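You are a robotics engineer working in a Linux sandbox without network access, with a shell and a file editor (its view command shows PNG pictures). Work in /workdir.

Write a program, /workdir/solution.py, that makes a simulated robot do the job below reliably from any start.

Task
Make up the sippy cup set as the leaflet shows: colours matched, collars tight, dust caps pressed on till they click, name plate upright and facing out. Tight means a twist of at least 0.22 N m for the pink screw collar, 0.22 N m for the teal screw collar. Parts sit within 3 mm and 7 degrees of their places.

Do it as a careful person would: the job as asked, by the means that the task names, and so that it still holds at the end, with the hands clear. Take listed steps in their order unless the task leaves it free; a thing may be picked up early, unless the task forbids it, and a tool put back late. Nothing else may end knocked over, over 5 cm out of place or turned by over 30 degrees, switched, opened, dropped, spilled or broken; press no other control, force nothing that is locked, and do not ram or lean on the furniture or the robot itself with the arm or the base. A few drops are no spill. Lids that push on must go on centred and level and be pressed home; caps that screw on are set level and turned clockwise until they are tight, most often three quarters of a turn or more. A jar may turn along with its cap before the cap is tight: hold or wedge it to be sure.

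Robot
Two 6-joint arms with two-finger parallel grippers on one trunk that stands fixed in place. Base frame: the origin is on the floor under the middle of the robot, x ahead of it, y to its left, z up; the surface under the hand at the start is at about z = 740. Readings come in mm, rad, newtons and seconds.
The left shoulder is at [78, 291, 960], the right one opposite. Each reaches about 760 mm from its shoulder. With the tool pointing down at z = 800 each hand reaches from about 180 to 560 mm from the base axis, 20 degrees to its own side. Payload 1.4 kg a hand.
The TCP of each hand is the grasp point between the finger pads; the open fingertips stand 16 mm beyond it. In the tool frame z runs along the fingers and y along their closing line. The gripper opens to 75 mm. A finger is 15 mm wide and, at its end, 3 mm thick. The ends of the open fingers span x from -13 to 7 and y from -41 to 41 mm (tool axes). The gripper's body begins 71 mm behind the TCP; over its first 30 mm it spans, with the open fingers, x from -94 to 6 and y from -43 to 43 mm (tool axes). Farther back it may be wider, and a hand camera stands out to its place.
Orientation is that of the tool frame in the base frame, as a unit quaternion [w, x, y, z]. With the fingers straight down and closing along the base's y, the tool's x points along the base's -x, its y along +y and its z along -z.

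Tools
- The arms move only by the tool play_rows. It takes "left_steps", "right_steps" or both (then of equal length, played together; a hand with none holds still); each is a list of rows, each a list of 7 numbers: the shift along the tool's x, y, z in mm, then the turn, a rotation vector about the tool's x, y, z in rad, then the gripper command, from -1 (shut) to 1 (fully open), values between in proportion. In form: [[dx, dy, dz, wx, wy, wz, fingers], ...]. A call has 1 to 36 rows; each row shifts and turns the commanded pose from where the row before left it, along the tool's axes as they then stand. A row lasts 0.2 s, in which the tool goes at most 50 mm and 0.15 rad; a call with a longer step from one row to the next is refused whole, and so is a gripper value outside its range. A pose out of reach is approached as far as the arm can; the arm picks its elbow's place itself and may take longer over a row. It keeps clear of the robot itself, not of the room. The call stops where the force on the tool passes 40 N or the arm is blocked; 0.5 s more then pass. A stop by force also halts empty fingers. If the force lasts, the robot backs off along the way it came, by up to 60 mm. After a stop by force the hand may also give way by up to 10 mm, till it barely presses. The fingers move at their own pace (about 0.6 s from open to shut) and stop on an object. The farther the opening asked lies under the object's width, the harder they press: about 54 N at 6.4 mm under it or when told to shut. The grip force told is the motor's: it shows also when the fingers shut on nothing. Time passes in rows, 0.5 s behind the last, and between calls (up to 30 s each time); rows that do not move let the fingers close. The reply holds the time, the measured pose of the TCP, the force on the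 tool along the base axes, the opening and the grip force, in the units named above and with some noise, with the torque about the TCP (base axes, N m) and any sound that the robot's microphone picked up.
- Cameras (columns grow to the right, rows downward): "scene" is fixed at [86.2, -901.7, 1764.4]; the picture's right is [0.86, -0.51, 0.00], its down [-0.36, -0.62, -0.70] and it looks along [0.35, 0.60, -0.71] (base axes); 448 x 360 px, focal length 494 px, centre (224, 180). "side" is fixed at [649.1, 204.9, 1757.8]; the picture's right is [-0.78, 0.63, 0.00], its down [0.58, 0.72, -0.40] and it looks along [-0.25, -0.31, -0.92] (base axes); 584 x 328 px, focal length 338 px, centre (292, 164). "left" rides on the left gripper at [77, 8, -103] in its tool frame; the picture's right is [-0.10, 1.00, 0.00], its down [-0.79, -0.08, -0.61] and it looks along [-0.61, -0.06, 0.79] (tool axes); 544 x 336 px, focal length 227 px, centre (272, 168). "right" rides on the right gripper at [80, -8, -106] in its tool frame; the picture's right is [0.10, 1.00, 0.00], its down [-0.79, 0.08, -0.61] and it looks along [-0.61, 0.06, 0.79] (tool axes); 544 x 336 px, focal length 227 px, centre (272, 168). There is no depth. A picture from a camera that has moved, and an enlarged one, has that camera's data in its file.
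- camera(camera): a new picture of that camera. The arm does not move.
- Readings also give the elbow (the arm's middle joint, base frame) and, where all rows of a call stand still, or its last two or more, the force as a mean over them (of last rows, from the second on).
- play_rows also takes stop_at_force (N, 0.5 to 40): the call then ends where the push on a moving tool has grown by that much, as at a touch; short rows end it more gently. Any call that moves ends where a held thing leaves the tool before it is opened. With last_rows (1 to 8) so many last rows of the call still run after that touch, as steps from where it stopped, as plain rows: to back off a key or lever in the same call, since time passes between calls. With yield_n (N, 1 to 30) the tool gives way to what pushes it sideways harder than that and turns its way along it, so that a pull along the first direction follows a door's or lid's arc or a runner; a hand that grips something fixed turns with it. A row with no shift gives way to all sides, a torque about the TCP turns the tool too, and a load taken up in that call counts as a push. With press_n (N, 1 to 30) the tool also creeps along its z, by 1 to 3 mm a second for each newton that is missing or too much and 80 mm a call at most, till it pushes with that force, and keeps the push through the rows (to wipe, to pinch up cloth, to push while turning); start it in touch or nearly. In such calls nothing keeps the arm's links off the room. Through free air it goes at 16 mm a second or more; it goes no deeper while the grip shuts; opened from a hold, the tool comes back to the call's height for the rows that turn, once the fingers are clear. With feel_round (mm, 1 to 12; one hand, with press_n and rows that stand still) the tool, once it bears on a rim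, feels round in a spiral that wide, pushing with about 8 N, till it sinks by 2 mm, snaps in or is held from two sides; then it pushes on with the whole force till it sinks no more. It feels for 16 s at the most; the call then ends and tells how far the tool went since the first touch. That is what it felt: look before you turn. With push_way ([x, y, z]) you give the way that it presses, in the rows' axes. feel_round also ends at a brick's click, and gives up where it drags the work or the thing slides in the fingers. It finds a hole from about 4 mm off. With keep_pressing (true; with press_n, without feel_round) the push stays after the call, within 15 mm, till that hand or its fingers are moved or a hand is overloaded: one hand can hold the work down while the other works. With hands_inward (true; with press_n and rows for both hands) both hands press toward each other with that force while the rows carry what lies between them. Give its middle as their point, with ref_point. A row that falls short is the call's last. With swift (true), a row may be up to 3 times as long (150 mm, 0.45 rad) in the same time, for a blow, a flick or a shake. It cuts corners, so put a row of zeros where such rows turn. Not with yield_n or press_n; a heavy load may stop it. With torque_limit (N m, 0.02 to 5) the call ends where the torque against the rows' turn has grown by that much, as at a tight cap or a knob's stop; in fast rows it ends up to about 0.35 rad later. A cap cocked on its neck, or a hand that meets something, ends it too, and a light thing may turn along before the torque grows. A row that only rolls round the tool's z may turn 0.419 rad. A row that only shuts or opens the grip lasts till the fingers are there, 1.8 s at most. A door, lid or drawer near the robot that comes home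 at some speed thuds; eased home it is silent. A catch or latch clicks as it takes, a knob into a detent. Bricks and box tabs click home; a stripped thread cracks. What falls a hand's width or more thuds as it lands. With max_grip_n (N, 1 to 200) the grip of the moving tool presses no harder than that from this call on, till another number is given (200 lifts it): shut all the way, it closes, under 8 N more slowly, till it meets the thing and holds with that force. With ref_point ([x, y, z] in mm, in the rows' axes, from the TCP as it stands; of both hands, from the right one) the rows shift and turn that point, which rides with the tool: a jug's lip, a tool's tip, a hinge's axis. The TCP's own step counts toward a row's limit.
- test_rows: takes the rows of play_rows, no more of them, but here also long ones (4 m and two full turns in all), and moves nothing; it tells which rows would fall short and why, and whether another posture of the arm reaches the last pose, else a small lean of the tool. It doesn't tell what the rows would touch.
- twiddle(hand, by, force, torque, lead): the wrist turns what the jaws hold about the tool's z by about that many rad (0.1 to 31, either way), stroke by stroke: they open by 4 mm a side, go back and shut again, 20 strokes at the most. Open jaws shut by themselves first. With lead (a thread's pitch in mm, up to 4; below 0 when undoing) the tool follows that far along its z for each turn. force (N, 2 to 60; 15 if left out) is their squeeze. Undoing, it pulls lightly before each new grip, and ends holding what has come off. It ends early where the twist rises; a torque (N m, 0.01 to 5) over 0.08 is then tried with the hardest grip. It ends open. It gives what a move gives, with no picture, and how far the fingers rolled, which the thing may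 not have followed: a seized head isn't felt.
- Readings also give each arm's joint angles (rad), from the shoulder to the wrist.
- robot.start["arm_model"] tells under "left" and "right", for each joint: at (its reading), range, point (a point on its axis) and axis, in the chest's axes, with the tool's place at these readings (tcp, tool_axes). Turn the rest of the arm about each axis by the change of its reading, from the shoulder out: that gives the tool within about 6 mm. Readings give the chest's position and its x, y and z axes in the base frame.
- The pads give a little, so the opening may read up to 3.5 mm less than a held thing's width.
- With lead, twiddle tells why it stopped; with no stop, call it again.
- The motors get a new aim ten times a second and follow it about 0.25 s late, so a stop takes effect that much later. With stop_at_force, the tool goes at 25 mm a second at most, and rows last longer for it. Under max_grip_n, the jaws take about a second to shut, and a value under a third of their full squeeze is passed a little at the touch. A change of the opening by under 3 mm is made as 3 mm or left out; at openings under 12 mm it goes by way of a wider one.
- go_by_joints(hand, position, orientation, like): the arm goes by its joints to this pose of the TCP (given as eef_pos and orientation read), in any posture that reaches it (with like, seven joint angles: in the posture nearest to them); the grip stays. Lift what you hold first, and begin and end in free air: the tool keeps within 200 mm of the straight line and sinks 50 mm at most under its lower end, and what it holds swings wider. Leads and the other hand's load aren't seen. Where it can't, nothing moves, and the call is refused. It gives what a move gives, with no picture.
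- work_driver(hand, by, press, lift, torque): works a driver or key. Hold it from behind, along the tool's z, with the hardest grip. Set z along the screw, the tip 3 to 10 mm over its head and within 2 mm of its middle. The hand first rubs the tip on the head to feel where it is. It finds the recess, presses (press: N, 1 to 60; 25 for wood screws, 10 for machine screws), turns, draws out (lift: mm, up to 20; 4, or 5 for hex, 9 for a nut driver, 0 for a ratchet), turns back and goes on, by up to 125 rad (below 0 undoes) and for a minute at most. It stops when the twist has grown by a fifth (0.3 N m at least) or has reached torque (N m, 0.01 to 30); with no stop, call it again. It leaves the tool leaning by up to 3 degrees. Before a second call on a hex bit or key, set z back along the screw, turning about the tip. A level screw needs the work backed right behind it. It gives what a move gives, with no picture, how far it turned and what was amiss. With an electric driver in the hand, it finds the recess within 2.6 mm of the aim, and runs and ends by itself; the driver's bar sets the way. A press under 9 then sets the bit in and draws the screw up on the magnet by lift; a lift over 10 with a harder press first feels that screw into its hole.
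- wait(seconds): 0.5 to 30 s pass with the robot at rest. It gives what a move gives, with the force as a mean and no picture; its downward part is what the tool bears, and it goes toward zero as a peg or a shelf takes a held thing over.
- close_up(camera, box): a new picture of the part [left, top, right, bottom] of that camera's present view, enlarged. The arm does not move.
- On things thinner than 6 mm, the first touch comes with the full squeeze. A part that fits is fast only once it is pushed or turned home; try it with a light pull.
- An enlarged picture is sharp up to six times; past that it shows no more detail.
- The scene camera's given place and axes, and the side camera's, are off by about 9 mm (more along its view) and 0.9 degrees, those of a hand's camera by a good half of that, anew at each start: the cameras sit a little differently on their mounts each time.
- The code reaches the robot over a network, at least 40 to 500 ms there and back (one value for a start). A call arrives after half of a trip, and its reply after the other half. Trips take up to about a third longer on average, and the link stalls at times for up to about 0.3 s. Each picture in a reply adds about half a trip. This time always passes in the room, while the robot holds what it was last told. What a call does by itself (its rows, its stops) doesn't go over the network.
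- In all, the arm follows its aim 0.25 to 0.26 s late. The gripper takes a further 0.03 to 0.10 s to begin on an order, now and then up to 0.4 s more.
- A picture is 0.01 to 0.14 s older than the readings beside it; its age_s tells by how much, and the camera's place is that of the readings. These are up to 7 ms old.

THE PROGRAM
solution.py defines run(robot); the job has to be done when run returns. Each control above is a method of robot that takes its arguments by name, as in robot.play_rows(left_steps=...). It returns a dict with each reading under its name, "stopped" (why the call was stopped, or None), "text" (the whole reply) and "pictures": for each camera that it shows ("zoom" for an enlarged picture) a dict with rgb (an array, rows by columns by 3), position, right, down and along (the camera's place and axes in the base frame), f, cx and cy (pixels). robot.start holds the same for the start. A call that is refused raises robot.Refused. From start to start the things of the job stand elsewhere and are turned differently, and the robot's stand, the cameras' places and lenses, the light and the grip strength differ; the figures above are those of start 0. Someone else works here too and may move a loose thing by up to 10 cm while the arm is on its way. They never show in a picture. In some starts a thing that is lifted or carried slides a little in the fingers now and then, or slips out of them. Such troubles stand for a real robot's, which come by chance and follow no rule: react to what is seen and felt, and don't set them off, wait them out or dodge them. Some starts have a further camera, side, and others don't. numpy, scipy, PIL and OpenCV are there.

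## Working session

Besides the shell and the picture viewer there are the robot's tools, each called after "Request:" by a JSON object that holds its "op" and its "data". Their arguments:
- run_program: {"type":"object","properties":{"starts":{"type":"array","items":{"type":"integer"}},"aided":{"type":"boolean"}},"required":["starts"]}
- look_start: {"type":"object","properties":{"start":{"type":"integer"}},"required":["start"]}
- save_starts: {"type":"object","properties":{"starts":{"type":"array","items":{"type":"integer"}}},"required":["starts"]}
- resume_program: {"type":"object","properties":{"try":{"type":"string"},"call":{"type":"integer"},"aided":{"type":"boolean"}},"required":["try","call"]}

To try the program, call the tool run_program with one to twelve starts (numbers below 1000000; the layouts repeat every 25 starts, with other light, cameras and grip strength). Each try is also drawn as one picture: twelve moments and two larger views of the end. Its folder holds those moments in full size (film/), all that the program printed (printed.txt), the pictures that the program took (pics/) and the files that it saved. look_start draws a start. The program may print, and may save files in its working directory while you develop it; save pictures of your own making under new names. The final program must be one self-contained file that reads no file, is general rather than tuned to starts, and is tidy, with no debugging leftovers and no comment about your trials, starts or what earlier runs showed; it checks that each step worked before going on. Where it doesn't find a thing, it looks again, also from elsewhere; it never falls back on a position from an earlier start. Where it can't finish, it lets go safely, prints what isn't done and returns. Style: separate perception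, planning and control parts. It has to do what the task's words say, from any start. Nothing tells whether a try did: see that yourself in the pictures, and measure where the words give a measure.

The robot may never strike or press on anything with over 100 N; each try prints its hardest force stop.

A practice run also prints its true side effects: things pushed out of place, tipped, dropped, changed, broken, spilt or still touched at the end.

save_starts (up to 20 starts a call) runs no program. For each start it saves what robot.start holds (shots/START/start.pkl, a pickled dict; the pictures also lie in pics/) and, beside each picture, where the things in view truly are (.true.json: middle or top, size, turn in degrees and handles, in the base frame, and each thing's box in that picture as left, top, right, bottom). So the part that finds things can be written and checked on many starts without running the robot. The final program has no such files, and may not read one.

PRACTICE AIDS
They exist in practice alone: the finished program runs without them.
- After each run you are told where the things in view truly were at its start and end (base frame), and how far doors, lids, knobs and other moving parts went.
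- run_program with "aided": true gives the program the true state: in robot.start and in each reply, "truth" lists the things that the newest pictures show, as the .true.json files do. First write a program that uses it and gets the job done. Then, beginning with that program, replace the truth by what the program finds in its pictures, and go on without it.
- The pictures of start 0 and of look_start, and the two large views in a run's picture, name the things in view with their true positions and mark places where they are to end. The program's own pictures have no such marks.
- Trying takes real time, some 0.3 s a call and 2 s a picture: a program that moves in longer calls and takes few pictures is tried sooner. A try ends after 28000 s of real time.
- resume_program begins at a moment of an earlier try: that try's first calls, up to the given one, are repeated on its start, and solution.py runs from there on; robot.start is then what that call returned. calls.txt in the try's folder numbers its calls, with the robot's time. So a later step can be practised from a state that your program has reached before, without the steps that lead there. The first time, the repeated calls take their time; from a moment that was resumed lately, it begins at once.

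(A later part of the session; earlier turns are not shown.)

View /workdir/tmp/a.png

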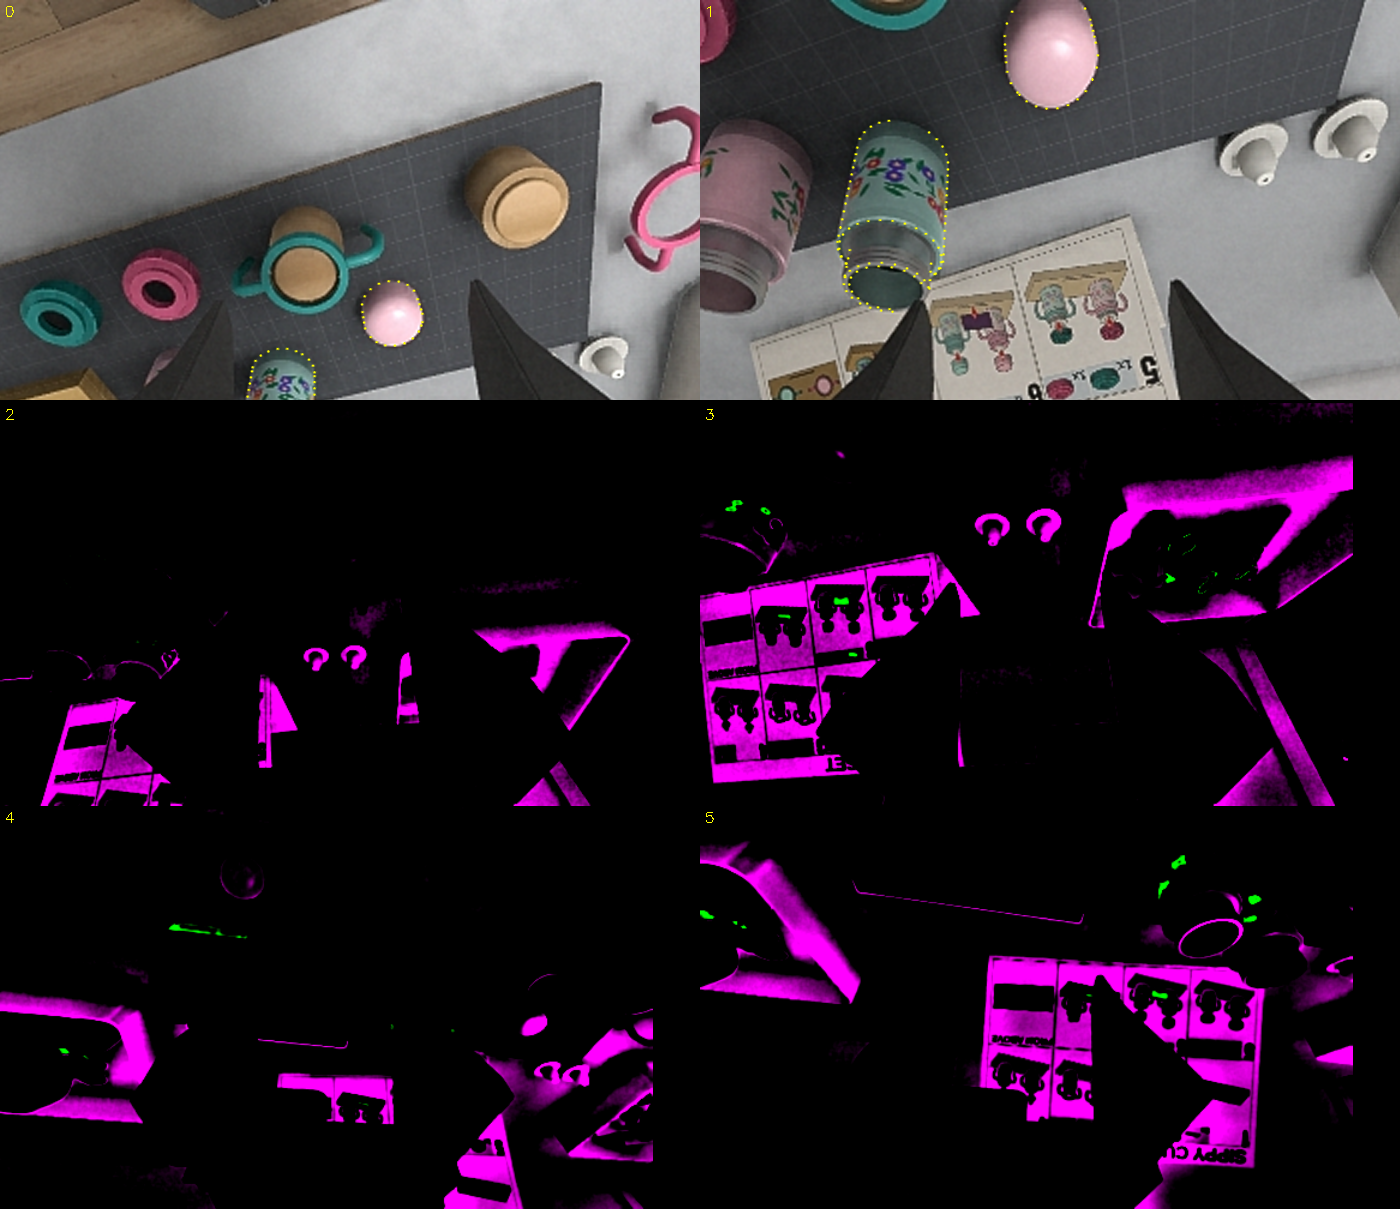

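```bash
cd /workdir && ls -la . src dev && wc -l src/*.py
```

```text
.:
total 72
drwxr-xr-x  9 agent agent  4096 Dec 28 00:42 .
drwxr-xr-x 22 root  root   4096 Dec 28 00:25 ..
drwxr-xr-x  2 agent agent  4096 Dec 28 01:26 dev
drwxr-xr-x  2 agent agent  4096 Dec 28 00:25 pics
drwxr-xr-x 24 agent agent  4096 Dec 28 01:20 runs
drwxr-xr-x 42 agent agent  4096 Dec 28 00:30 shots
-rw-r--r--  1 agent agent 30481 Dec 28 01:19 solution.py
drwxr-xr-x  2 agent agent  4096 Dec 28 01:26 src
drwxr-xr-x  3 agent agent  4096 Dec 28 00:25 start0
drwxr-xr-x  2 agent agent  4096 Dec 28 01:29 tmp

dev:
total 92
drwxr-xr-x 2 agent agent 4096 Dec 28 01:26 .
drwxr-xr-x 9 agent agent 4096 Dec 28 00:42 ..
-rw-r--r-- 1 agent agent  262 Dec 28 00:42 S.py
-rw-r--r-- 1 agent agent  443 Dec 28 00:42 build.py
-rw-r--r-- 1 agent agent 1577 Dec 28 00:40 cal0.py
-rw-r--r-- 1 agent agent 4001 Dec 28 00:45 cal1.py
-rw-r--r-- 1 agent agent 1614 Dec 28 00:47 cal2.py
-rw-r--r-- 1 agent agent 1980 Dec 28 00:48 cal3.py
-rw-r--r-- 1 agent agent 3111 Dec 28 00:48 cal4.py
-rw-r--r-- 1 agent agent 1787 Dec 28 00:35 exp_base.py
-rw-r--r-- 1 agent agent 1793 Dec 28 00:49 exp_q.py
-rw-r--r-- 1 agent agent 4484 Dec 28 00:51 fing.py
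-rw-r--r-- 1 agent agent 2169 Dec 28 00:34 kin0.py
-rw-r--r-- 1 agent agent  372 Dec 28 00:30 lib0.py
-rw-r--r-- 1 agent agent 1285 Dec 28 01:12 meas0.py
-rw-r--r-- 1 agent agent 3780 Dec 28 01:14 meas1.py
-rw-r--r-- 1 agent agent  999 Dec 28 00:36 mont.py
-rw-r--r-- 1 agent agent  723 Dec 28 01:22 plot.py
-rw-r--r-- 1 agent agent 1909 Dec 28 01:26 t_find.py
-rw-r--r-- 1 agent agent 1729 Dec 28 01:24 t_lock.py
-rw-r--r-- 1 agent agent  802 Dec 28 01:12 util.py
-rw-r--r-- 1 agent agent 1513 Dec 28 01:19 x_survey.py

src:
total 72
drwxr-xr-x 2 agent agent  4096 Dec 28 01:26 .
drwxr-xr-x 9 agent agent  4096 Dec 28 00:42 ..
-rw-r--r-- 1 agent agent   195 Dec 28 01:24 00_head.py
-rw-r--r-- 1 agent agent  2654 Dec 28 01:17 10_geometry.py
-rw-r--r-- 1 agent agent  3880 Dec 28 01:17 15_linkage.py
-rw-r--r-- 1 agent agent  7739 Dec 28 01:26 20_shapes.py
-rw-r--r-- 1 agent agent  2665 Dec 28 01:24 30_models.py
-rw-r--r-- 1 agent agent  2673 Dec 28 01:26 32_gripper.py
-rw-r--r-- 1 agent agent 15258 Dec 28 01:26 40_vision.py
-rw-r--r-- 1 agent agent  6906 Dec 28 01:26 44_calibration.py
-rw-r--r-- 1 agent agent  6528 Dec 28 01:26 46_finding.py
-rw-r--r-- 1 agent agent  2698 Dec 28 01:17 70_arm.py
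    9 src/00_head.py
  105 src/10_geometry.py
   79 src/15_linkage.py
  170 src/20_shapes.py
   53 src/30_models.py
   57 src/32_gripper.py
  330 src/40_vision.py
  135 src/44_calibration.py
  130 src/46_finding.py
   59 src/70_arm.py
 1127 total
```

```bash
cd /workdir && cat src/00_head.py src/10_geometry.py src/15_linkage.py src/20_shapes.py
```

```text
"""Makes up the sippy cup set as its leaflet shows."""

import copy
import itertools

import cv2
import numpy as np
from scipy import linalg, ndimage
from scipy.spatial.transform import Rotation
# ======================================================================
# Geometry. Lengths are mm, angles rad, poses 4x4 matrices.
# ======================================================================

UP = np.array([0.0, 0.0, 1.0])
DEG = np.pi / 180


def unit(v):
    v = np.asarray(v, float)
    return v / (np.linalg.norm(v, axis=-1, keepdims=True) + 1e-12)


def length(v):
    return float(np.linalg.norm(v))


def wrap(angle, period=2 * np.pi):
    return (angle + period / 2) % period - period / 2


def rot(vector):
    return cv2.Rodrigues(np.array(vector, float))[0]


def rotvec(R):
    return Rotation.from_matrix(R).as_rotvec()


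def rot_between(a, b):
    """The smallest rotation that takes direction a to direction b."""
    a, b = unit(a), unit(b)
    axis = np.cross(a, b)
    if length(axis) < 1e-6 and a @ b < 0:
        axis = np.cross(a, [0.6, 0.8, 0.01]) * 1e-9
    return rot(axis / (length(axis) + 1e-30) * np.arctan2(length(axis), a @ b))


def angle_between(a, b):
    return float(np.arccos(np.clip(unit(a) @ unit(b), -1, 1)))


def frame(p=(0, 0, 0), R=None):
    T = np.eye(4)
    T[:3, 3] = p
    if R is not None:
        T[:3, :3] = R
    return T


def level_frame(x, y, z, yaw=0.0):
    return frame((x, y, z), rot(UP * yaw))


def inv(T):
    return frame(-T[:3, :3].T @ T[:3, 3], T[:3, :3].T)


def apply(T, points):
    return np.asarray(points, float) @ T[:3, :3].T + T[:3, 3]


def shifted(T, shift):
    return frame(T[:3, 3] + shift, T[:3, :3])


def turned(T, vector, about=None):
    """T turned by a rotation vector of the outer frame, about a point (its own origin by default)."""
    about = T[:3, 3] if about is None else np.asarray(about, float)
    R = rot(vector)
    return frame(about + R @ (T[:3, 3] - about), R @ T[:3, :3])


def nudged(T, step):
    """T shifted by step[:3] and turned by step[3:], both in the outer frame."""
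    return shifted(turned(T, step[3:]), step[:3])


def difference(A, B):
    """The step that nudges B into A."""
    return np.r_[A[:3, 3] - B[:3, 3], rotvec(A[:3, :3] @ B[:3, :3].T)]


def heading(T):
    return float(np.arctan2(T[1, 0], T[0, 0]))


def lean(T):
    return angle_between(T[:3, 2], UP)


def between(A, B, share):
    return nudged(A, share * difference(B, A))


def lever(arm):
    """What a small step of a body is at a point that lies arm away from its origin."""
    A = np.eye(6)
    A[:3, 3:] = np.cross(np.eye(3), arm).T
    return A


def pointing(position, yaw, tilt):
    """A tool pose with the fingers down, tilted outward and then yawed."""
    return frame(position, rot(UP * yaw) @ rot([0, -tilt, 0]) @ np.diag([-1.0, 1.0, -1.0]))
# ======================================================================
# Kinematics of one arm: a yaw, three pitches, a sideways tilt and a roll.
# ======================================================================

JOINTS = [0, 1, 3, 4, 5, 6]


def signed_angle(a, b, axis):
    return np.arctan2(np.sum(np.cross(a, b) * axis, -1), np.sum(a * b, -1))


class Linkage:
    """Forward and inverse kinematics, for many poses at once."""

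    def __init__(self, model, chest):
        self.rest = np.array(model["at"])[JOINTS]
        self.low, self.high = np.array(model["range"])[JOINTS].T
        self.points = apply(chest, model["point"])[JOINTS]
        self.axes = unit(np.array(model["axis"])[JOINTS] @ chest[:3, :3].T)
        self.tool = chest @ frame(model["tcp"], Rotation.from_matrix(np.transpose(model["tool_axes"])).as_matrix())
        self.base = self.points[0]
        wrist = self.points[5] + self.axes[5] * ((self.points[4] - self.points[5]) @ self.axes[5])
        self.wrist = apply(inv(self.tool), wrist)
        out = np.cross(self.axes[1], UP)
        self.bearing = np.arctan2(out[1], out[0])
        flat = [self.in_plane(p - self.base, out) for p in (*self.points[1:4], wrist)]
        self.shoulder, (self.upper, self.fore, self.hand) = flat[0], np.diff(flat)
        self.low[2] = self.rest[2] - np.angle(self.fore / self.upper)
        z = self.tool[:3, 2]
        self.sense = np.sign(np.sum(self.axes * [UP, *self.axes[1:4], np.cross(self.axes[1], z), z], 1))
        self.wrist_rest = np.zeros(3)
        self.wrist_rest = self.wrist_angles(self.tool[None], out[None])[0]

    @staticmethod
    def in_plane(v, out):
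        """A vector in the arm's upright plane as a complex number, so that pitching multiplies it."""
        return v[..., 2] + 1j * np.sum(v * out, -1)

    def wrist_angles(self, T, out):
        across, z = np.cross(UP, out), T[:, :3, 2]
        hinge = unit(np.cross(across, z))
        angles = np.c_[np.angle(self.in_plane(hinge, out)), signed_angle(across, z, hinge),
                       signed_angle(hinge, T[:, :3, 1], z)]
        return wrap(angles - self.wrist_rest)

    def inverse(self, T):
        """Joint angles for poses (n, 4, 4); a pose out of reach gets an elbow beyond its limit."""
        wrist = T[:, :3, :3] @ self.wrist + T[:, :3, 3] - self.base
        out = unit(wrist * [1, 1, 0])
        pitch, tilt, roll = self.wrist_angles(T, out).T
        span = self.in_plane(wrist, out) - self.hand * np.exp(1j * pitch) - self.shoulder
        a, b = abs(self.upper), abs(self.fore)
        cosine = (abs(span) ** 2 - a * a - b * b) / (2 * a * b)
        bend = np.arccos(np.clip(cosine, -1, 1))
        elbow = bend - np.angle(self.fore / self.upper)
        shoulder = np.angle(span / (a + b * np.exp(1j * bend)) / self.upper)
        yaw = np.arctan2(out[:, 1], out[:, 0]) - self.bearing
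        q = wrap(self.rest + self.sense * np.c_[yaw, shoulder, elbow, pitch - shoulder - elbow, tilt, roll])
        q[:, 2] -= np.maximum(cosine - 1, 0)
        return q

    def room(self, q):
        """How far joint angles stay inside their limits (rad); a nearly straight elbow counts as one."""
        gaps = np.minimum(q - self.low - [0, 0, 0.2, 0, 0.3, 0], self.high - q - [0, 0, 0, 0, 0.3, 0])
        return gaps.min(-1)

    def links(self, q):
        """How each of the six links has moved from its rest, for joint angles (n, 6)."""
        moved, links = np.eye(4), []
        for angle, axis, point in zip((q - self.rest).T, self.axes, self.points):
            T = np.tile(np.eye(4), (len(q), 1, 1))
            T[:, :3, :3] = Rotation.from_rotvec(angle[:, None] * axis).as_matrix()
            T[:, :3, 3] = point - T[:, :3, :3] @ point
            moved = moved @ T
            links.append(moved)
        return links

    def forward(self, q):
        return self.links(q)[-1] @ self.tool
# ======================================================================
# Shapes. Each solid gives its signed distance and the edges an eye sees.
# ======================================================================

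def stroke(a, b, spacing, margin=0.0):
    """Points and tangents along the line from a to b."""
    a, b = np.asarray(a, float), np.asarray(b, float)
    span = length(b - a)
    n = max(1, int(round((span - 2 * margin) / spacing)))
    along = margin + (np.arange(n) + 0.5) / n * (span - 2 * margin)
    way = (b - a) / span
    return a + along[:, None] * way, np.tile(way, (n, 1))


def circle(centre, radius, spacing):
    n = max(8, int(2 * np.pi * radius / spacing))
    a = (np.arange(n) + 0.5) * 2 * np.pi / n
    out = np.c_[np.cos(a), np.sin(a), np.zeros(n)]
    return np.asarray(centre) + radius * out, np.cross(UP, out)


def joined(strokes):
    if not strokes:
        return np.zeros((0, 3)), np.zeros((0, 3))
    return np.vstack([s[0] for s in strokes]), np.vstack([s[1] for s in strokes])


class Lathe:
    """A solid of revolution about z. The profile (r, z) runs anticlockwise."""

    CELL = 0.25
    CREASE = 50 * DEG

    def __init__(self, profile):
        self.profile = np.array(profile, float)
        step = np.roll(self.profile, -1, 0) - self.profile
        self.normals = unit(np.c_[step[:, 1], -step[:, 0]])
        self.corner = np.array([0.0, self.profile[:, 1].min() - 2])
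        cols, rows = ((self.profile.max(0) + 2 - self.corner) / self.CELL).astype(int)
        solid = np.zeros((rows, cols), np.uint8)
        cv2.fillPoly(solid, [np.round((self.profile - self.corner) / self.CELL * 16).astype(np.int32)], 1, shift=4)
        self.table = (ndimage.distance_transform_edt(1 - solid) - ndimage.distance_transform_edt(solid)) * self.CELL

    def distance(self, P):
        r = np.hypot(P[..., 0], P[..., 1]) / self.CELL
        z = (P[..., 2] - self.corner[1]) / self.CELL
        col = np.minimum(r + 0.5, self.table.shape[1] - 1).astype(int)
        row = np.clip(z + 0.5, 0, self.table.shape[0] - 1).astype(int)
        return self.table[row, col] + np.maximum(np.hypot(r - col, z - row) - 1, 0) * self.CELL

    def edges(self, eye, spacing):
        strokes = []
        reach, bearing = np.hypot(eye[0], eye[1]) + 1e-9, np.arctan2(eye[1], eye[0])
        for i, (r, z) in enumerate(self.profile):
            before, after = self.normals[i - 1], self.normals[i]
            r2, z2 = self.profile[(i + 1) % len(self.profile)]
            bend = np.arctan2(before[0] * after[1] - before[1] * after[0], before @ after)
            if r > 0 and bend > 0:
                P, T = circle((0, 0, z), r, spacing)
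                outward = P[:, :2] @ eye[:2] / r - r
                faces = [n[0] * outward + n[1] * (eye[2] - z) > 0 for n in (before, after)]
                seen = faces[0] | faces[1] if bend > self.CREASE else faces[0] ^ faces[1]
                strokes.append((P[seen], T[seen]))
            if after[0] > 0.05:
                cosine = (r + after[1] / after[0] * (z - eye[2])) / reach
                if abs(cosine) < 1 and np.hypot(r2 - r, z2 - z) > 0.4 * spacing:
                    for a in bearing + np.arccos(cosine) * np.array([-1, 1]):
                        c, s = np.cos(a), np.sin(a)
                        strokes.append(stroke((r * c, r * s, z), (r2 * c, r2 * s, z2), spacing))
        return joined(strokes)

    def skin(self, spacing):
        rings = [stroke(np.r_[a, 0], np.r_[b, 0], spacing)[0]
                 for a, b in zip(self.profile, np.roll(self.profile, -1, 0)) if a[0] + b[0] > 0]
        return np.vstack([circle((0, 0, z), r, spacing)[0] for r, z, _ in np.vstack(rings)])


class Box:
    """A block from corner low to corner high."""

    def __init__(self, low, high):
        self.low, self.high = np.array(low, float), np.array(high, float)

    def distance(self, P):
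        q = np.maximum(self.low - P, P - self.high)
        return np.linalg.norm(np.maximum(q, 0), axis=-1) + np.minimum(q.max(-1), 0)

    def hides(self, P, eye, depth):
        way = eye - P + 1e-9
        a, b = (self.low + depth - P) / way, (self.high - depth - P) / way
        return np.maximum(np.minimum(a, b).max(1), 0) < np.minimum(np.maximum(a, b).min(1), 1)

    def edges(self, eye, spacing):
        strokes = []
        ends, facing = (self.low, self.high), (eye < self.low, eye > self.high)
        for k, s, t in itertools.product(range(3), (0, 1), (0, 1)):
            i, j = (k + 1) % 3, (k + 2) % 3
            if facing[s][i] or facing[t][j]:
                a, b = self.low.copy(), self.high.copy()
                a[i] = b[i] = ends[s][i]
                a[j] = b[j] = ends[t][j]
                strokes.append(stroke(a, b, spacing, min(1.0, (b[k] - a[k]) / 4)))
        return joined(strokes)

    def skin(self, spacing):
        axes = [np.linspace(a, b, int((b - a) / spacing) + 2) for a, b in zip(self.low, self.high)]
        P = np.stack(np.meshgrid(*axes), -1).reshape(-1, 3)
        return P[self.distance(P) > -0.01]


class Tube:
    """A round bar along a polyline."""

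    def __init__(self, path, radius):
        self.path, self.radius = np.array(path, float), radius

    def distance(self, P):
        best = np.full(P.shape[:-1], np.inf)
        for a, b in zip(self.path, self.path[1:]):
            t = np.clip((P - a) @ (b - a) / ((b - a) @ (b - a)), 0, 1)
            best = np.minimum(best, np.linalg.norm(P - a - t[..., None] * (b - a), axis=-1))
        return best - self.radius

    def spine(self, spacing):
        return joined([stroke(a, b, spacing) for a, b in zip(self.path, self.path[1:])])

    def edges(self, eye, spacing):
        P, T = self.spine(spacing)
        side = unit(np.cross(T, eye - P)) * self.radius
        return np.vstack([P + side, P - side]), np.vstack([T, T])

    def skin(self, spacing):
        P, T = self.spine(spacing)
        u = unit(np.cross(T, [0.01, 1, 0.02])) * self.radius
        return np.vstack([P + u, P - u, P + np.cross(T, u), P - np.cross(T, u)])


class Shape:
    """Solids in one frame, with further edges (functions of the spacing) and thin lines drawn on them."""

    def __init__(self, *solids, marks=(), lines=None):
        self.solids, self.marks, self.lines = solids, marks, lines
        self.skin = np.vstack([s.skin(5.0) for s in solids])
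        self.sparse = self.skin[np.random.default_rng(0).permutation(len(self.skin))[:120]]
        self.middle = (self.skin.min(0) + self.skin.max(0)) / 2
        self.radius = np.linalg.norm(self.skin - self.middle, axis=1).max() + 1

    def distance(self, P):
        return np.min([s.distance(P) for s in self.solids], axis=0)

    def hides(self, P, eye, depth=0.35):
        """Which points have this shape between them and the eye."""
        if all(isinstance(s, Box) for s in self.solids):
            return np.any([s.hides(P, eye, depth) for s in self.solids], axis=0)
        way = unit(eye - P)
        nearest = np.einsum("ij,ij->i", self.middle - P, way)
        half = self.radius ** 2 - np.sum((P + nearest[:, None] * way - self.middle) ** 2, axis=1)
        half = np.sqrt(np.maximum(half, 0))
        first, last = np.maximum(nearest - half, 0.8), nearest + half
        hidden = np.zeros(len(P), bool)
        cut = last > first
        if cut.any():
            t = first[cut, None] + (last - first)[cut, None] * np.linspace(0, 1, 36) ** 1.5
            hidden[cut] = self.distance(P[cut, None] + t[..., None] * way[cut, None]).min(1) < -depth
        return hidden

    def edges(self, eye, spacing):
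        P, T = joined([s.edges(eye, spacing) for s in self.solids] + [m(spacing) for m in self.marks])
        seen = ~self.hides(P, eye)
        return P[seen], T[seen]
```

```bash
cd /workdir && cat src/30_models.py src/32_gripper.py src/40_vision.py
```

```text
# ======================================================================
# The things of the job, each in its own frame with z up from its foot.
# ======================================================================

TABLE_Z = 740.0
BOARD_SIZE = (740.0, 220.0, 9.0)
BOARD_Z = TABLE_Z + BOARD_SIZE[2]
GRID = 20.0
HOLDER_AT, HOLDER_SIZE = np.array([270.0, -70.0, 0.0]), np.array([106.0, 22.0, 14.0])
STAND_SIZE = (250.0, 105.0, 26.0)
WELLS = {"pink": (-68.0, 7.0), "teal": (68.0, 7.0)}
WELL_RADIUS, WELL_FLOOR = 29.5, 11.0
SLOT_Y, SLOT_HALF, SLOT_FLOOR = -40.0, (45.5, 1.9), 14.0
PLATE_SIZE = (90.0, 3.0, 46.0)


def cuboid(size, foot=(0, 0, 0)):
    return Box(foot + np.multiply(size, (-0.5, -0.5, 0)), foot + np.multiply(size, (0.5, 0.5, 1)))


def stand_marks(spacing):
    top = STAND_SIZE[2]
    x, y = SLOT_HALF
    wells = [circle((wx, wy, top), WELL_RADIUS, spacing) for wx, wy in WELLS.values()]
    sides = [stroke((-x, SLOT_Y + s * y, top), (x, SLOT_Y + s * y, top), spacing) for s in (-1, 1)]
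    ends = [stroke((s * x, SLOT_Y - y, top), (s * x, SLOT_Y + y, top), spacing) for s in (-1, 1)]
    return joined(wells + sides + ends)


def grid_lines():
    """The middle of every side of the board's squares."""
    x, y = (int(s / 2 / GRID) * GRID for s in BOARD_SIZE[:2])
    return joined([stroke((-x, v, 0), (x, v, 0), GRID) for v in np.arange(-y, y + 1, GRID)]
                  + [stroke((v, -y, 0), (v, y, 0), GRID) for v in np.arange(-x, x + 1, GRID)])


HANDLE = np.array([(27, 0, 50), (41, 0, 50), (48.5, 0, 46.5), (52.5, 0, 37), (52.5, 0, 23), (44, 0, 2.5)])

SHAPES = {
    "board": Shape(cuboid(BOARD_SIZE, (0, 0, -BOARD_SIZE[2])), cuboid(HOLDER_SIZE, HOLDER_AT), lines=grid_lines()),
    "stand": Shape(cuboid(STAND_SIZE), marks=[stand_marks]),
    "block": Shape(Lathe([(0, 0), (27, 0), (27, 49), (21, 49), (21, 54), (0, 54)])),
    "cup": Shape(Lathe([(0, 0), (27, 0), (29, 3), (29, 84.8), (28, 86), (22.2, 86), (22.2, 110), (19.5, 110),
                        (19.5, 80), (0, 80)])),
    "ring": Shape(Lathe([(23.6, 46), (29, 46), (29, 54), (23.6, 54)]), Tube(HANDLE, 4), Tube(HANDLE * [-1, 1, 1], 4)),
    "spout": Shape(Lathe([(0, 0), (17.5, 0), (17.5, 5.7), (22.2, 5.7), (22.2, 8.7), (11.5, 8.7), (11.5, 23.4),
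                          (5.6, 34.4), (5.1, 35.7), (0, 35.7)])),
    "collar": Shape(Lathe([(23, 0), (28, 0), (28, 15), (27, 16), (20.4, 16), (20.4, 21), (12.6, 21), (12.6, 13),
                           (23, 13)])),
    "cap": Shape(Lathe([(22, 0), (24, 0), (23.9, 23.3), (22.3, 27.6), (19.5, 30.4), (10, 33.4), (0, 34), (0, 32),
                        (19, 28), (22, 23)])),
    "plate": Shape(cuboid(PLATE_SIZE)),
}
# ======================================================================
# The gripper, in the tool frame. A finger's y counts from its inner face.
# ======================================================================

OPENING = 75.0
FINGER_FRONT = 8.0
FINGER_BACK_EDGE = np.array([(6.7, 1.5, 14.8), (7.15, 6.4, -13.9), (7.6, 23.0, -54.8)])
FINGER_FAR_EDGE = np.array([(-6.4, -0.15, 14.5), (-23.85, 0.15, -5.8), (-55.9, 2.6, -41.5)])
# Cross sections from the tip back: z, x of the far edge, and the thickness at the near and at the far edge.
FINGER_SECTIONS = np.array([(16, -7, 3, 3), (-6, -24, 6, 4), (-14, -32, 7, 4), (-41, -57, 18, 7),
                            (-52, -94, 24, 10), (-71, -94, 27, 10)], float)


def both_fingers(points, gap):
    side = np.asarray(points, float) + [0, gap / 2, 0]
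    return np.stack([side, side * [1, -1, 1]])


def finger_section(z, far, near_thickness, far_thickness):
    return np.array([(7, 0, z), (7, near_thickness, z), (far, far_thickness, z), (far, 0, z)])


class Fingers:
    """The outline that the open fingers show to their camera."""

    lines, middle, radius = None, np.zeros(3), 40.0

    def distance(self, P):
        return np.linalg.norm(P, axis=-1) - self.radius

    def edges(self, eye, spacing):
        tip = both_fingers([(6.1, 0.3, 13.9), (6.1, 2.1, 13.9)], OPENING)
        chains = [*both_fingers(FINGER_BACK_EDGE, OPENING), *both_fingers(FINGER_FAR_EDGE, OPENING), *tip]
        return joined([stroke(a, b, spacing / 2, 0.3) for chain in chains for a, b in zip(chain, chain[1:])])


SHAPES["fingers"] = Fingers()


def gripper_pieces(gap):
    """Corners of convex pieces that together cover the gripper."""
    sections = [finger_section(*s) for s in FINGER_SECTIONS]
    pieces = [piece for a, b in zip(sections, sections[1:]) for piece in both_fingers(np.vstack([a, b]), gap)]
    return pieces + [np.array(list(itertools.product((-94, 7), (-50, 50), (-58, -75))), float)]


def gripper_skin(gap):
    """Points on the fingers, the body, the wrist and the camera, for collision checks."""
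    finger = []
    for z in (16, 12, 8, 3, -3, -10, -18, -27, -36, -45, -55, -68):
        corners = finger_section(*[np.interp(-z, -FINGER_SECTIONS[:, 0], column) for column in FINGER_SECTIONS.T])
        for a, b in ((corners[0], corners[3]), (corners[1], corners[2])):
            finger += list(np.linspace(a, b, int(length(b - a) / (6 if z > 0 else 14)) + 2))
    body = Box((-94, -43, -165), (6, 43, -68)).skin(22)
    camera = Box((62, -24, -124), (98, 24, -90)).skin(18)
    rod = stroke((10, 0, -115), (62, 0, -115), 14)[0]
    return np.vstack([*both_fingers(finger, gap), body, camera, rod])
# ======================================================================
# Perception: pictures, and fitting a shape's edges to them.
# ======================================================================

def ramp(value, low, high):
    return np.clip((value - low) / (high - low), 0, 1)


def white_balance(rgb):
    """Gains that make the commonest pale colour of a picture, which is the table's, a neutral grey."""
    logs = np.log(np.asarray(rgb, float)[::3, ::3, :3].reshape(-1, 3) + 4)
    logs = logs[logs.mean(1) > np.median(logs.mean(1))]
    casts, cast = logs - logs.mean(1, keepdims=True), np.zeros(3)
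    for width in (0.15, 0.1, 0.06, 0.04, 0.03):
        weight = np.exp(-np.sum((casts - cast) ** 2, axis=1) / width ** 2) + 1e-9
        cast = weight @ casts / weight.sum()
    return np.exp(-cast)


def likeness(rgb, colour):
    logs = np.log(rgb + 6)
    red, blue, light = logs[..., 0] - logs[..., 1], logs[..., 2] - logs[..., 1], logs.mean(-1)
    if colour in ("black", "white"):
        plain = ramp(np.hypot(red, blue), 0.2, 0.12)
        dark = ramp(np.percentile(light, 85) - light, 0.45, 0.7)
        if colour == "black":
            return plain * dark
        table = plain * (1 - dark)
        around = cv2.blur(table * light, (61, 61)) / (cv2.blur(table, (61, 61)) + 1e-6)
        return table * ramp(light - around - 2 * blue, 0.06, 0.2)
    bluish = blue / (np.abs(red) + 0.03)
    rosy = ramp(bluish, -0.45, -0.1) * ramp(bluish, 0.8, 0.65)
    minty = ramp(np.abs(bluish), 0.75, 0.5)
    return ramp(light, 2.9, 3.3) * {
        "pink": ramp(red, 0.42, 0.55) * rosy,
        "pale pink": ramp(red, 0.09, 0.16) * ramp(red, 0.55, 0.42) * rosy,
        "teal": ramp(-red, 0.42, 0.55) * minty,
        "pale teal": ramp(-red, 0.09, 0.16) * ramp(-red, 0.55, 0.42) * minty,
        "purple": ramp(red, 0.12, 0.22) * ramp(bluish, 0.55, 0.75),
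        "wood": ramp(red, 0.06, 0.12) * ramp(-blue, 0.16, 0.26),
    }[colour]


class View:
    """A picture with the pose of its camera (columns: right, down, along)."""

    def __init__(self, picture, pose=None, balance=1.0):
        self.rgb = (np.asarray(picture["rgb"])[..., :3] * balance).astype(np.float32)
        self.f = float(picture["f"])
        self.centre = np.array([picture["cx"], picture["cy"]]) - 0.5
        self.size = np.array(self.rgb.shape[1::-1])
        if pose is None:
            axes = np.c_[picture["right"], picture["down"], picture["along"]]
            pose = frame(picture["position"], Rotation.from_matrix(axes).as_matrix())
        self.pose = pose
        self.blocked, self.mount = np.zeros(self.rgb.shape[:2], bool), None
        self.smooth = cv2.GaussianBlur(self.rgb, (0, 0), 0.7)
        self.maps = {}

    @property
    def eye(self):
        return self.pose[:3, 3]

    def project(self, P):
        C = (np.asarray(P, float) - self.eye) @ self.pose[:3, :3]
        depth = np.maximum(C[..., 2:], 1.0)
        return self.centre + self.f * C[..., :2] / depth, depth[..., 0]

    def ray(self, uv):
        xy = (np.asarray(uv, float) - self.centre) / self.f
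        return np.concatenate([xy, np.ones_like(xy[..., :1])], -1) @ self.pose[:3, :3].T

    def on_level(self, uv, z):
        ray = self.ray(uv)
        return self.eye + ray * ((z - self.eye[2]) / np.minimum(ray[..., 2:], -1e-3))

    def contains(self, uv, margin=2):
        return np.all((uv >= margin) & (uv <= self.size - 1 - margin), axis=-1)

    def shows(self, P):
        """Which points are in the picture and not behind the fingers."""
        uv, depth = self.project(P)
        px = np.clip(np.round(uv), 0, self.size - 1).astype(int)
        behind = self.blocked[px[..., 1], px[..., 0]]
        if self.mount is not None:
            behind &= apply(self.mount @ inv(self.pose), P)[..., 0] < FINGER_FRONT
        return self.contains(uv) & (depth > 20) & ~behind

    def sees(self, P, things):
        """Which points are shown and not behind any of these things."""
        seen = self.shows(P)
        for thing in things:
            if seen.any():
                seen[seen] = ~thing.hides(P[seen], self.eye)
        return seen

    def block_gripper(self, mount, gap):
        """Marks the pixels that the gripper covers; mount is the camera's pose in the tool frame."""
        covered = np.zeros(self.rgb.shape[:2], np.uint8)
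        for piece in gripper_pieces(gap):
            corners = self.project(apply(self.pose @ inv(mount), piece))[0]
            cv2.fillConvexPoly(covered, cv2.convexHull(np.round(corners).astype(np.int32)), 1)
        self.blocked, self.mount = cv2.dilate(covered, np.ones((5, 5), np.uint8)) > 0, mount

    def grain(self, blur):
        """The direction of nearby edges at each pixel, as the cosine and sine of twice their normal's angle."""
        if blur not in self.maps:
            gx, gy = (cv2.Sobel(self.smooth, -1, *axis) / 8 for axis in ((1, 0), (0, 1)))
            xx, xy, yy = (np.mean(v, axis=-1) for v in (gx * gx, gx * gy, gy * gy))
            field = np.dstack([xx - yy, 2 * xy]) / (xx + yy + 3.0 ** 2)[..., None]
            self.maps[blur] = cv2.GaussianBlur(field, (0, 0), blur) * np.float32(np.hypot(1, blur / 1.2))
        return self.maps[blur]

    def tint(self, colour):
        """How much each pixel looks like a colour, from 0 to 1."""
        if colour not in self.maps:
            self.maps[colour] = likeness(self.smooth, colour).astype(np.float32)
        return self.maps[colour]

    def sample(self, image, uv):
        flat = uv.reshape(len(uv), -1, 2).astype(np.float32)
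        values = cv2.remap(image, flat[..., 0], flat[..., 1], cv2.INTER_LINEAR, borderMode=cv2.BORDER_REPLICATE)
        return values.reshape(uv.shape[:-1] + image.shape[2:])

    def across(self, P, T):
        """Pixels of edge points, their normals there, and the pixels moved along these per mm of each point."""
        uv, depth = self.project(P)
        tangent = unit(self.project(P + 0.2 * T)[0] - uv)
        normal = np.c_[-tangent[:, 1], tangent[:, 0]]
        inward = -np.einsum("ij,ij->i", normal, uv - self.centre)
        slope = np.c_[self.f * normal, inward] / depth[:, None] @ self.pose[:3, :3].T
        return uv, normal, slope

    def profiles(self, uv, normal, reach, width):
        """Colours along each normal from -reach to reach, averaged along the edge."""
        tangent = np.c_[normal[:, 1], -normal[:, 0]]
        out = np.arange(-reach, reach + 1)[None, :, None, None] * normal[:, None, None]
        side = np.arange(-width, width + 1)[None, None, :, None] * tangent[:, None, None]
        return self.sample(self.smooth, uv[:, None, None] + out + side).mean(2)


class Sighting:
    """Edge points of a shape in one view, each with the likeliest places of a picture edge beside it."""

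    PEAKS = 4

    def __init__(self, view, P, T, reach, lines=False):
        self.view, self.lines = view, lines
        self.uv, self.normal, _ = view.across(P, T)
        if lines:
            grey = view.profiles(self.uv, self.normal, reach + 3, 3).mean(-1)
            response = grey[:, 2:-2] - (grey[:, :-4] + grey[:, 4:]) / 2
            response *= 3 * (np.abs(grey[:, :-4] - grey[:, 4:]) < 8)
        else:
            colours = view.profiles(self.uv, self.normal, reach + 2, 1)
            step = colours[:, 2:] - colours[:, :-2]
            grey = step.mean(-1, keepdims=True)
            response = np.sqrt(grey[..., 0] ** 2 + 4 * np.mean((step - grey) ** 2, axis=-1))
        left, middle, right = response[:, :-2], response[:, 1:-1], response[:, 2:]
        peak = np.where((middle > left) & (middle >= right), middle, 0)
        offset = np.arange(-reach, reach + 1) + (right - left) / (2 * np.maximum(2 * middle - left - right, 1e-6))
        offset = np.clip(offset, -reach - 1, reach + 1)
        peak *= view.contains(self.uv[:, None] + offset[..., None] * self.normal[:, None], 1)
        best = np.argsort(-peak, axis=1)[:, :self.PEAKS]
        self.offsets = np.take_along_axis(offset, best, 1)
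        peak = np.maximum(np.take_along_axis(peak, best, 1), 0)
        self.strengths = peak ** 2 / (peak ** 2 + 8.0 ** 2) * np.sqrt(peak / (peak[:, :1] + 1e-6))

    def match(self, P, T, tolerance):
        """For the points as they now lie: miss in pixels, its weight, and its slope."""
        uv, _, slope = self.view.across(P, T)
        miss = self.offsets - np.einsum("ij,ij->i", uv - self.uv, self.normal)[:, None]
        merit = self.strengths / (1 + (miss / tolerance) ** 2) ** 2
        rows, best = np.arange(len(P)), merit.argmax(1)
        return miss[rows, best], merit[rows, best], slope


class Thing:
    """A thing of some kind at a pose. The doubt is that pose's covariance, or None where it counts as exact."""

    def __init__(self, name, kind, pose=None, doubt=None, colour=None):
        self.name, self.kind, self.shape, self.colour = name, kind, SHAPES[kind], colour
        self.pose, self.doubt = pose, doubt

    def at(self, pose, doubt=None):
        other = copy.copy(self)
        other.pose, other.doubt = pose, doubt
        return other

    @property
    def middle(self):
        return apply(self.pose, self.shape.middle)

    @property
    def skin(self):
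        return apply(self.pose, self.shape.skin)

    def distance(self, P):
        return self.shape.distance(apply(inv(self.pose), P))

    def hides(self, P, eye):
        back = inv(self.pose)
        return self.shape.hides(apply(back, P), apply(back, eye))

    def pixel_size(self, view):
        """How many mm a pixel of the view covers on this thing."""
        return (self.distance(view.eye[None])[0] + min(self.shape.radius / 2, 40)) / view.f

    def outline(self, view, others=(), pixels=7, lines=False):
        """Points and tangents of the edges (or lines) that the view shows of this thing."""
        if lines:
            P, T = self.shape.lines
        else:
            P, T = self.shape.edges(apply(inv(self.pose), view.eye), pixels * self.pixel_size(view))
        P, T = apply(self.pose, P), T @ self.pose[:3, :3].T
        seen = view.sees(P, [other for other in others if other.name != self.name])
        return P[seen], T[seen]


def spread(shift, turn):
    """A pose covariance from standard deviations of the shift (mm) and the turn (degrees)."""
    return np.diag(np.r_[np.ones(3) * shift, np.ones(3) * turn * DEG] ** 2)


class Fit:
    """Moves things, and the camera if it is in doubt, until their edges lie on those of the pictures.

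    With a camera_doubt, all the views were taken from one place.
    """

    EDGE_WEIGHT = 1.0

    def __init__(self, views, things, others=(), camera_doubt=None, camera_prior=None):
        self.views, self.things, self.others = views, things, list(others)
        self.loose = [t for t in things if t.doubt is not None]
        self.moves_camera = camera_doubt is not None
        self.priors = [(t.pose, np.linalg.inv(t.doubt)) for t in self.loose]
        if self.moves_camera:
            self.priors.append((views[0].pose if camera_prior is None else camera_prior, np.linalg.inv(camera_doubt)))

    def poses(self):
        return [t.pose for t in self.loose] + [self.views[0].pose] * self.moves_camera

    def run(self, reach, finest=0.0):
        """Looks for edges up to reach mm away, then ever nearer, down to a pixel or two."""
        pixel = min(t.pixel_size(v) for t in self.things for v in self.views)
        while True:
            sightings = self.sight(reach)
            for _ in range(4):
                self.step(sightings, reach / 3)
            if reach < max(2.5 * pixel, finest):
                return self
            reach /= 2.2

    def sight(self, reach):
        sightings = []
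        for view, thing in itertools.product(self.views, self.things):
            pixel, back = thing.pixel_size(view), inv(thing.pose)
            ruled = thing.shape.lines is not None and reach < GRID / 3
            for lines in (False, True)[:1 + ruled]:
                P, T = thing.outline(view, self.others, lines=lines)
                if len(P):
                    sighting = Sighting(view, P, T, int(np.clip(reach / pixel, 3, 40)), lines)
                    sightings.append((thing, sighting, apply(back, P), T @ back[:3, :3].T, pixel))
        return sightings

    def step(self, sightings, tolerance):
        size = 6 * len(self.priors)
        normal, pull = np.zeros((size, size)), np.zeros(size)
        self.support, self.tally = 0.0, {t.name: np.zeros(2) for t in self.things}
        for thing, sighting, P, T, pixel in sightings:
            P, T = apply(thing.pose, P), T @ thing.pose[:3, :3].T
            width = max(tolerance / pixel, 0.9)
            miss, merit, slope = sighting.match(P, T, width)
            self.support += merit.sum()
            if not sighting.lines:
                self.tally[thing.name] += merit.sum(), len(merit)
            J = np.zeros((len(P), size))
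            if thing.doubt is not None:
                k = 6 * self.loose.index(thing)
                J[:, k:k + 6] = np.c_[slope, np.cross(P - thing.pose[:3, 3], slope)]
            if self.moves_camera:
                J[:, -6:] = -np.c_[slope, np.cross(P - sighting.view.eye, slope)]
            weight = self.EDGE_WEIGHT * merit / width
            normal += J.T @ (J * weight[:, None])
            pull += J.T @ (weight * miss)
        self.strain = 0.0
        for i, (pose, (prior, firmness)) in enumerate(zip(self.poses(), self.priors)):
            k, back = slice(6 * i, 6 * i + 6), difference(prior, pose)
            normal[k, k] += firmness
            pull[k] += firmness @ back
            self.strain += back @ firmness @ back
        self.covariance = np.linalg.inv(normal)
        steps = (self.covariance @ pull).reshape(-1, 6)
        for thing, step in zip(self.loose, steps):
            thing.pose = nudged(thing.pose, step)
        if self.moves_camera:
            pose = nudged(self.views[0].pose, steps[-1])
            for view in self.views:
                view.pose = pose

    def quality(self, thing):
        """The share of the thing's edge points that found their edge."""
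        found, sought = self.tally[thing.name]
        return found / (sought + 8)

    def doubt(self, thing=None):
        """What doubt is left about a thing, or else about the camera."""
        k = 6 * (len(self.loose) if thing is None else self.loose.index(thing))
        return self.covariance[k:k + 6, k:k + 6]


def edge_scores(view, P, T, moved, blur):
    """For each set of moved points (n, points, 3), how many of them lie on edges that run their way."""
    normal = view.across(P, T)[1]
    twice = np.c_[normal[:, 0] ** 2 - normal[:, 1] ** 2, 2 * normal[:, 0] * normal[:, 1]]
    uv = view.project(moved)[0]
    return (np.minimum(np.sum(view.sample(view.grain(blur), uv) * twice, -1), 1) * view.contains(uv)).sum(1)


def stepped(P, steps, pivot):
    """Points after each of many small steps about a pivot."""
    return P + steps[:, None, :3] + np.cross(steps[:, None, 3:], P - pivot)


def draws(doubt, count):
    """Steps spread as the doubt says, the first of them none at all."""
    steps = np.random.default_rng(0).multivariate_normal(np.zeros(6), doubt, count, check_valid="ignore")
    steps[0] = 0
    return steps
```

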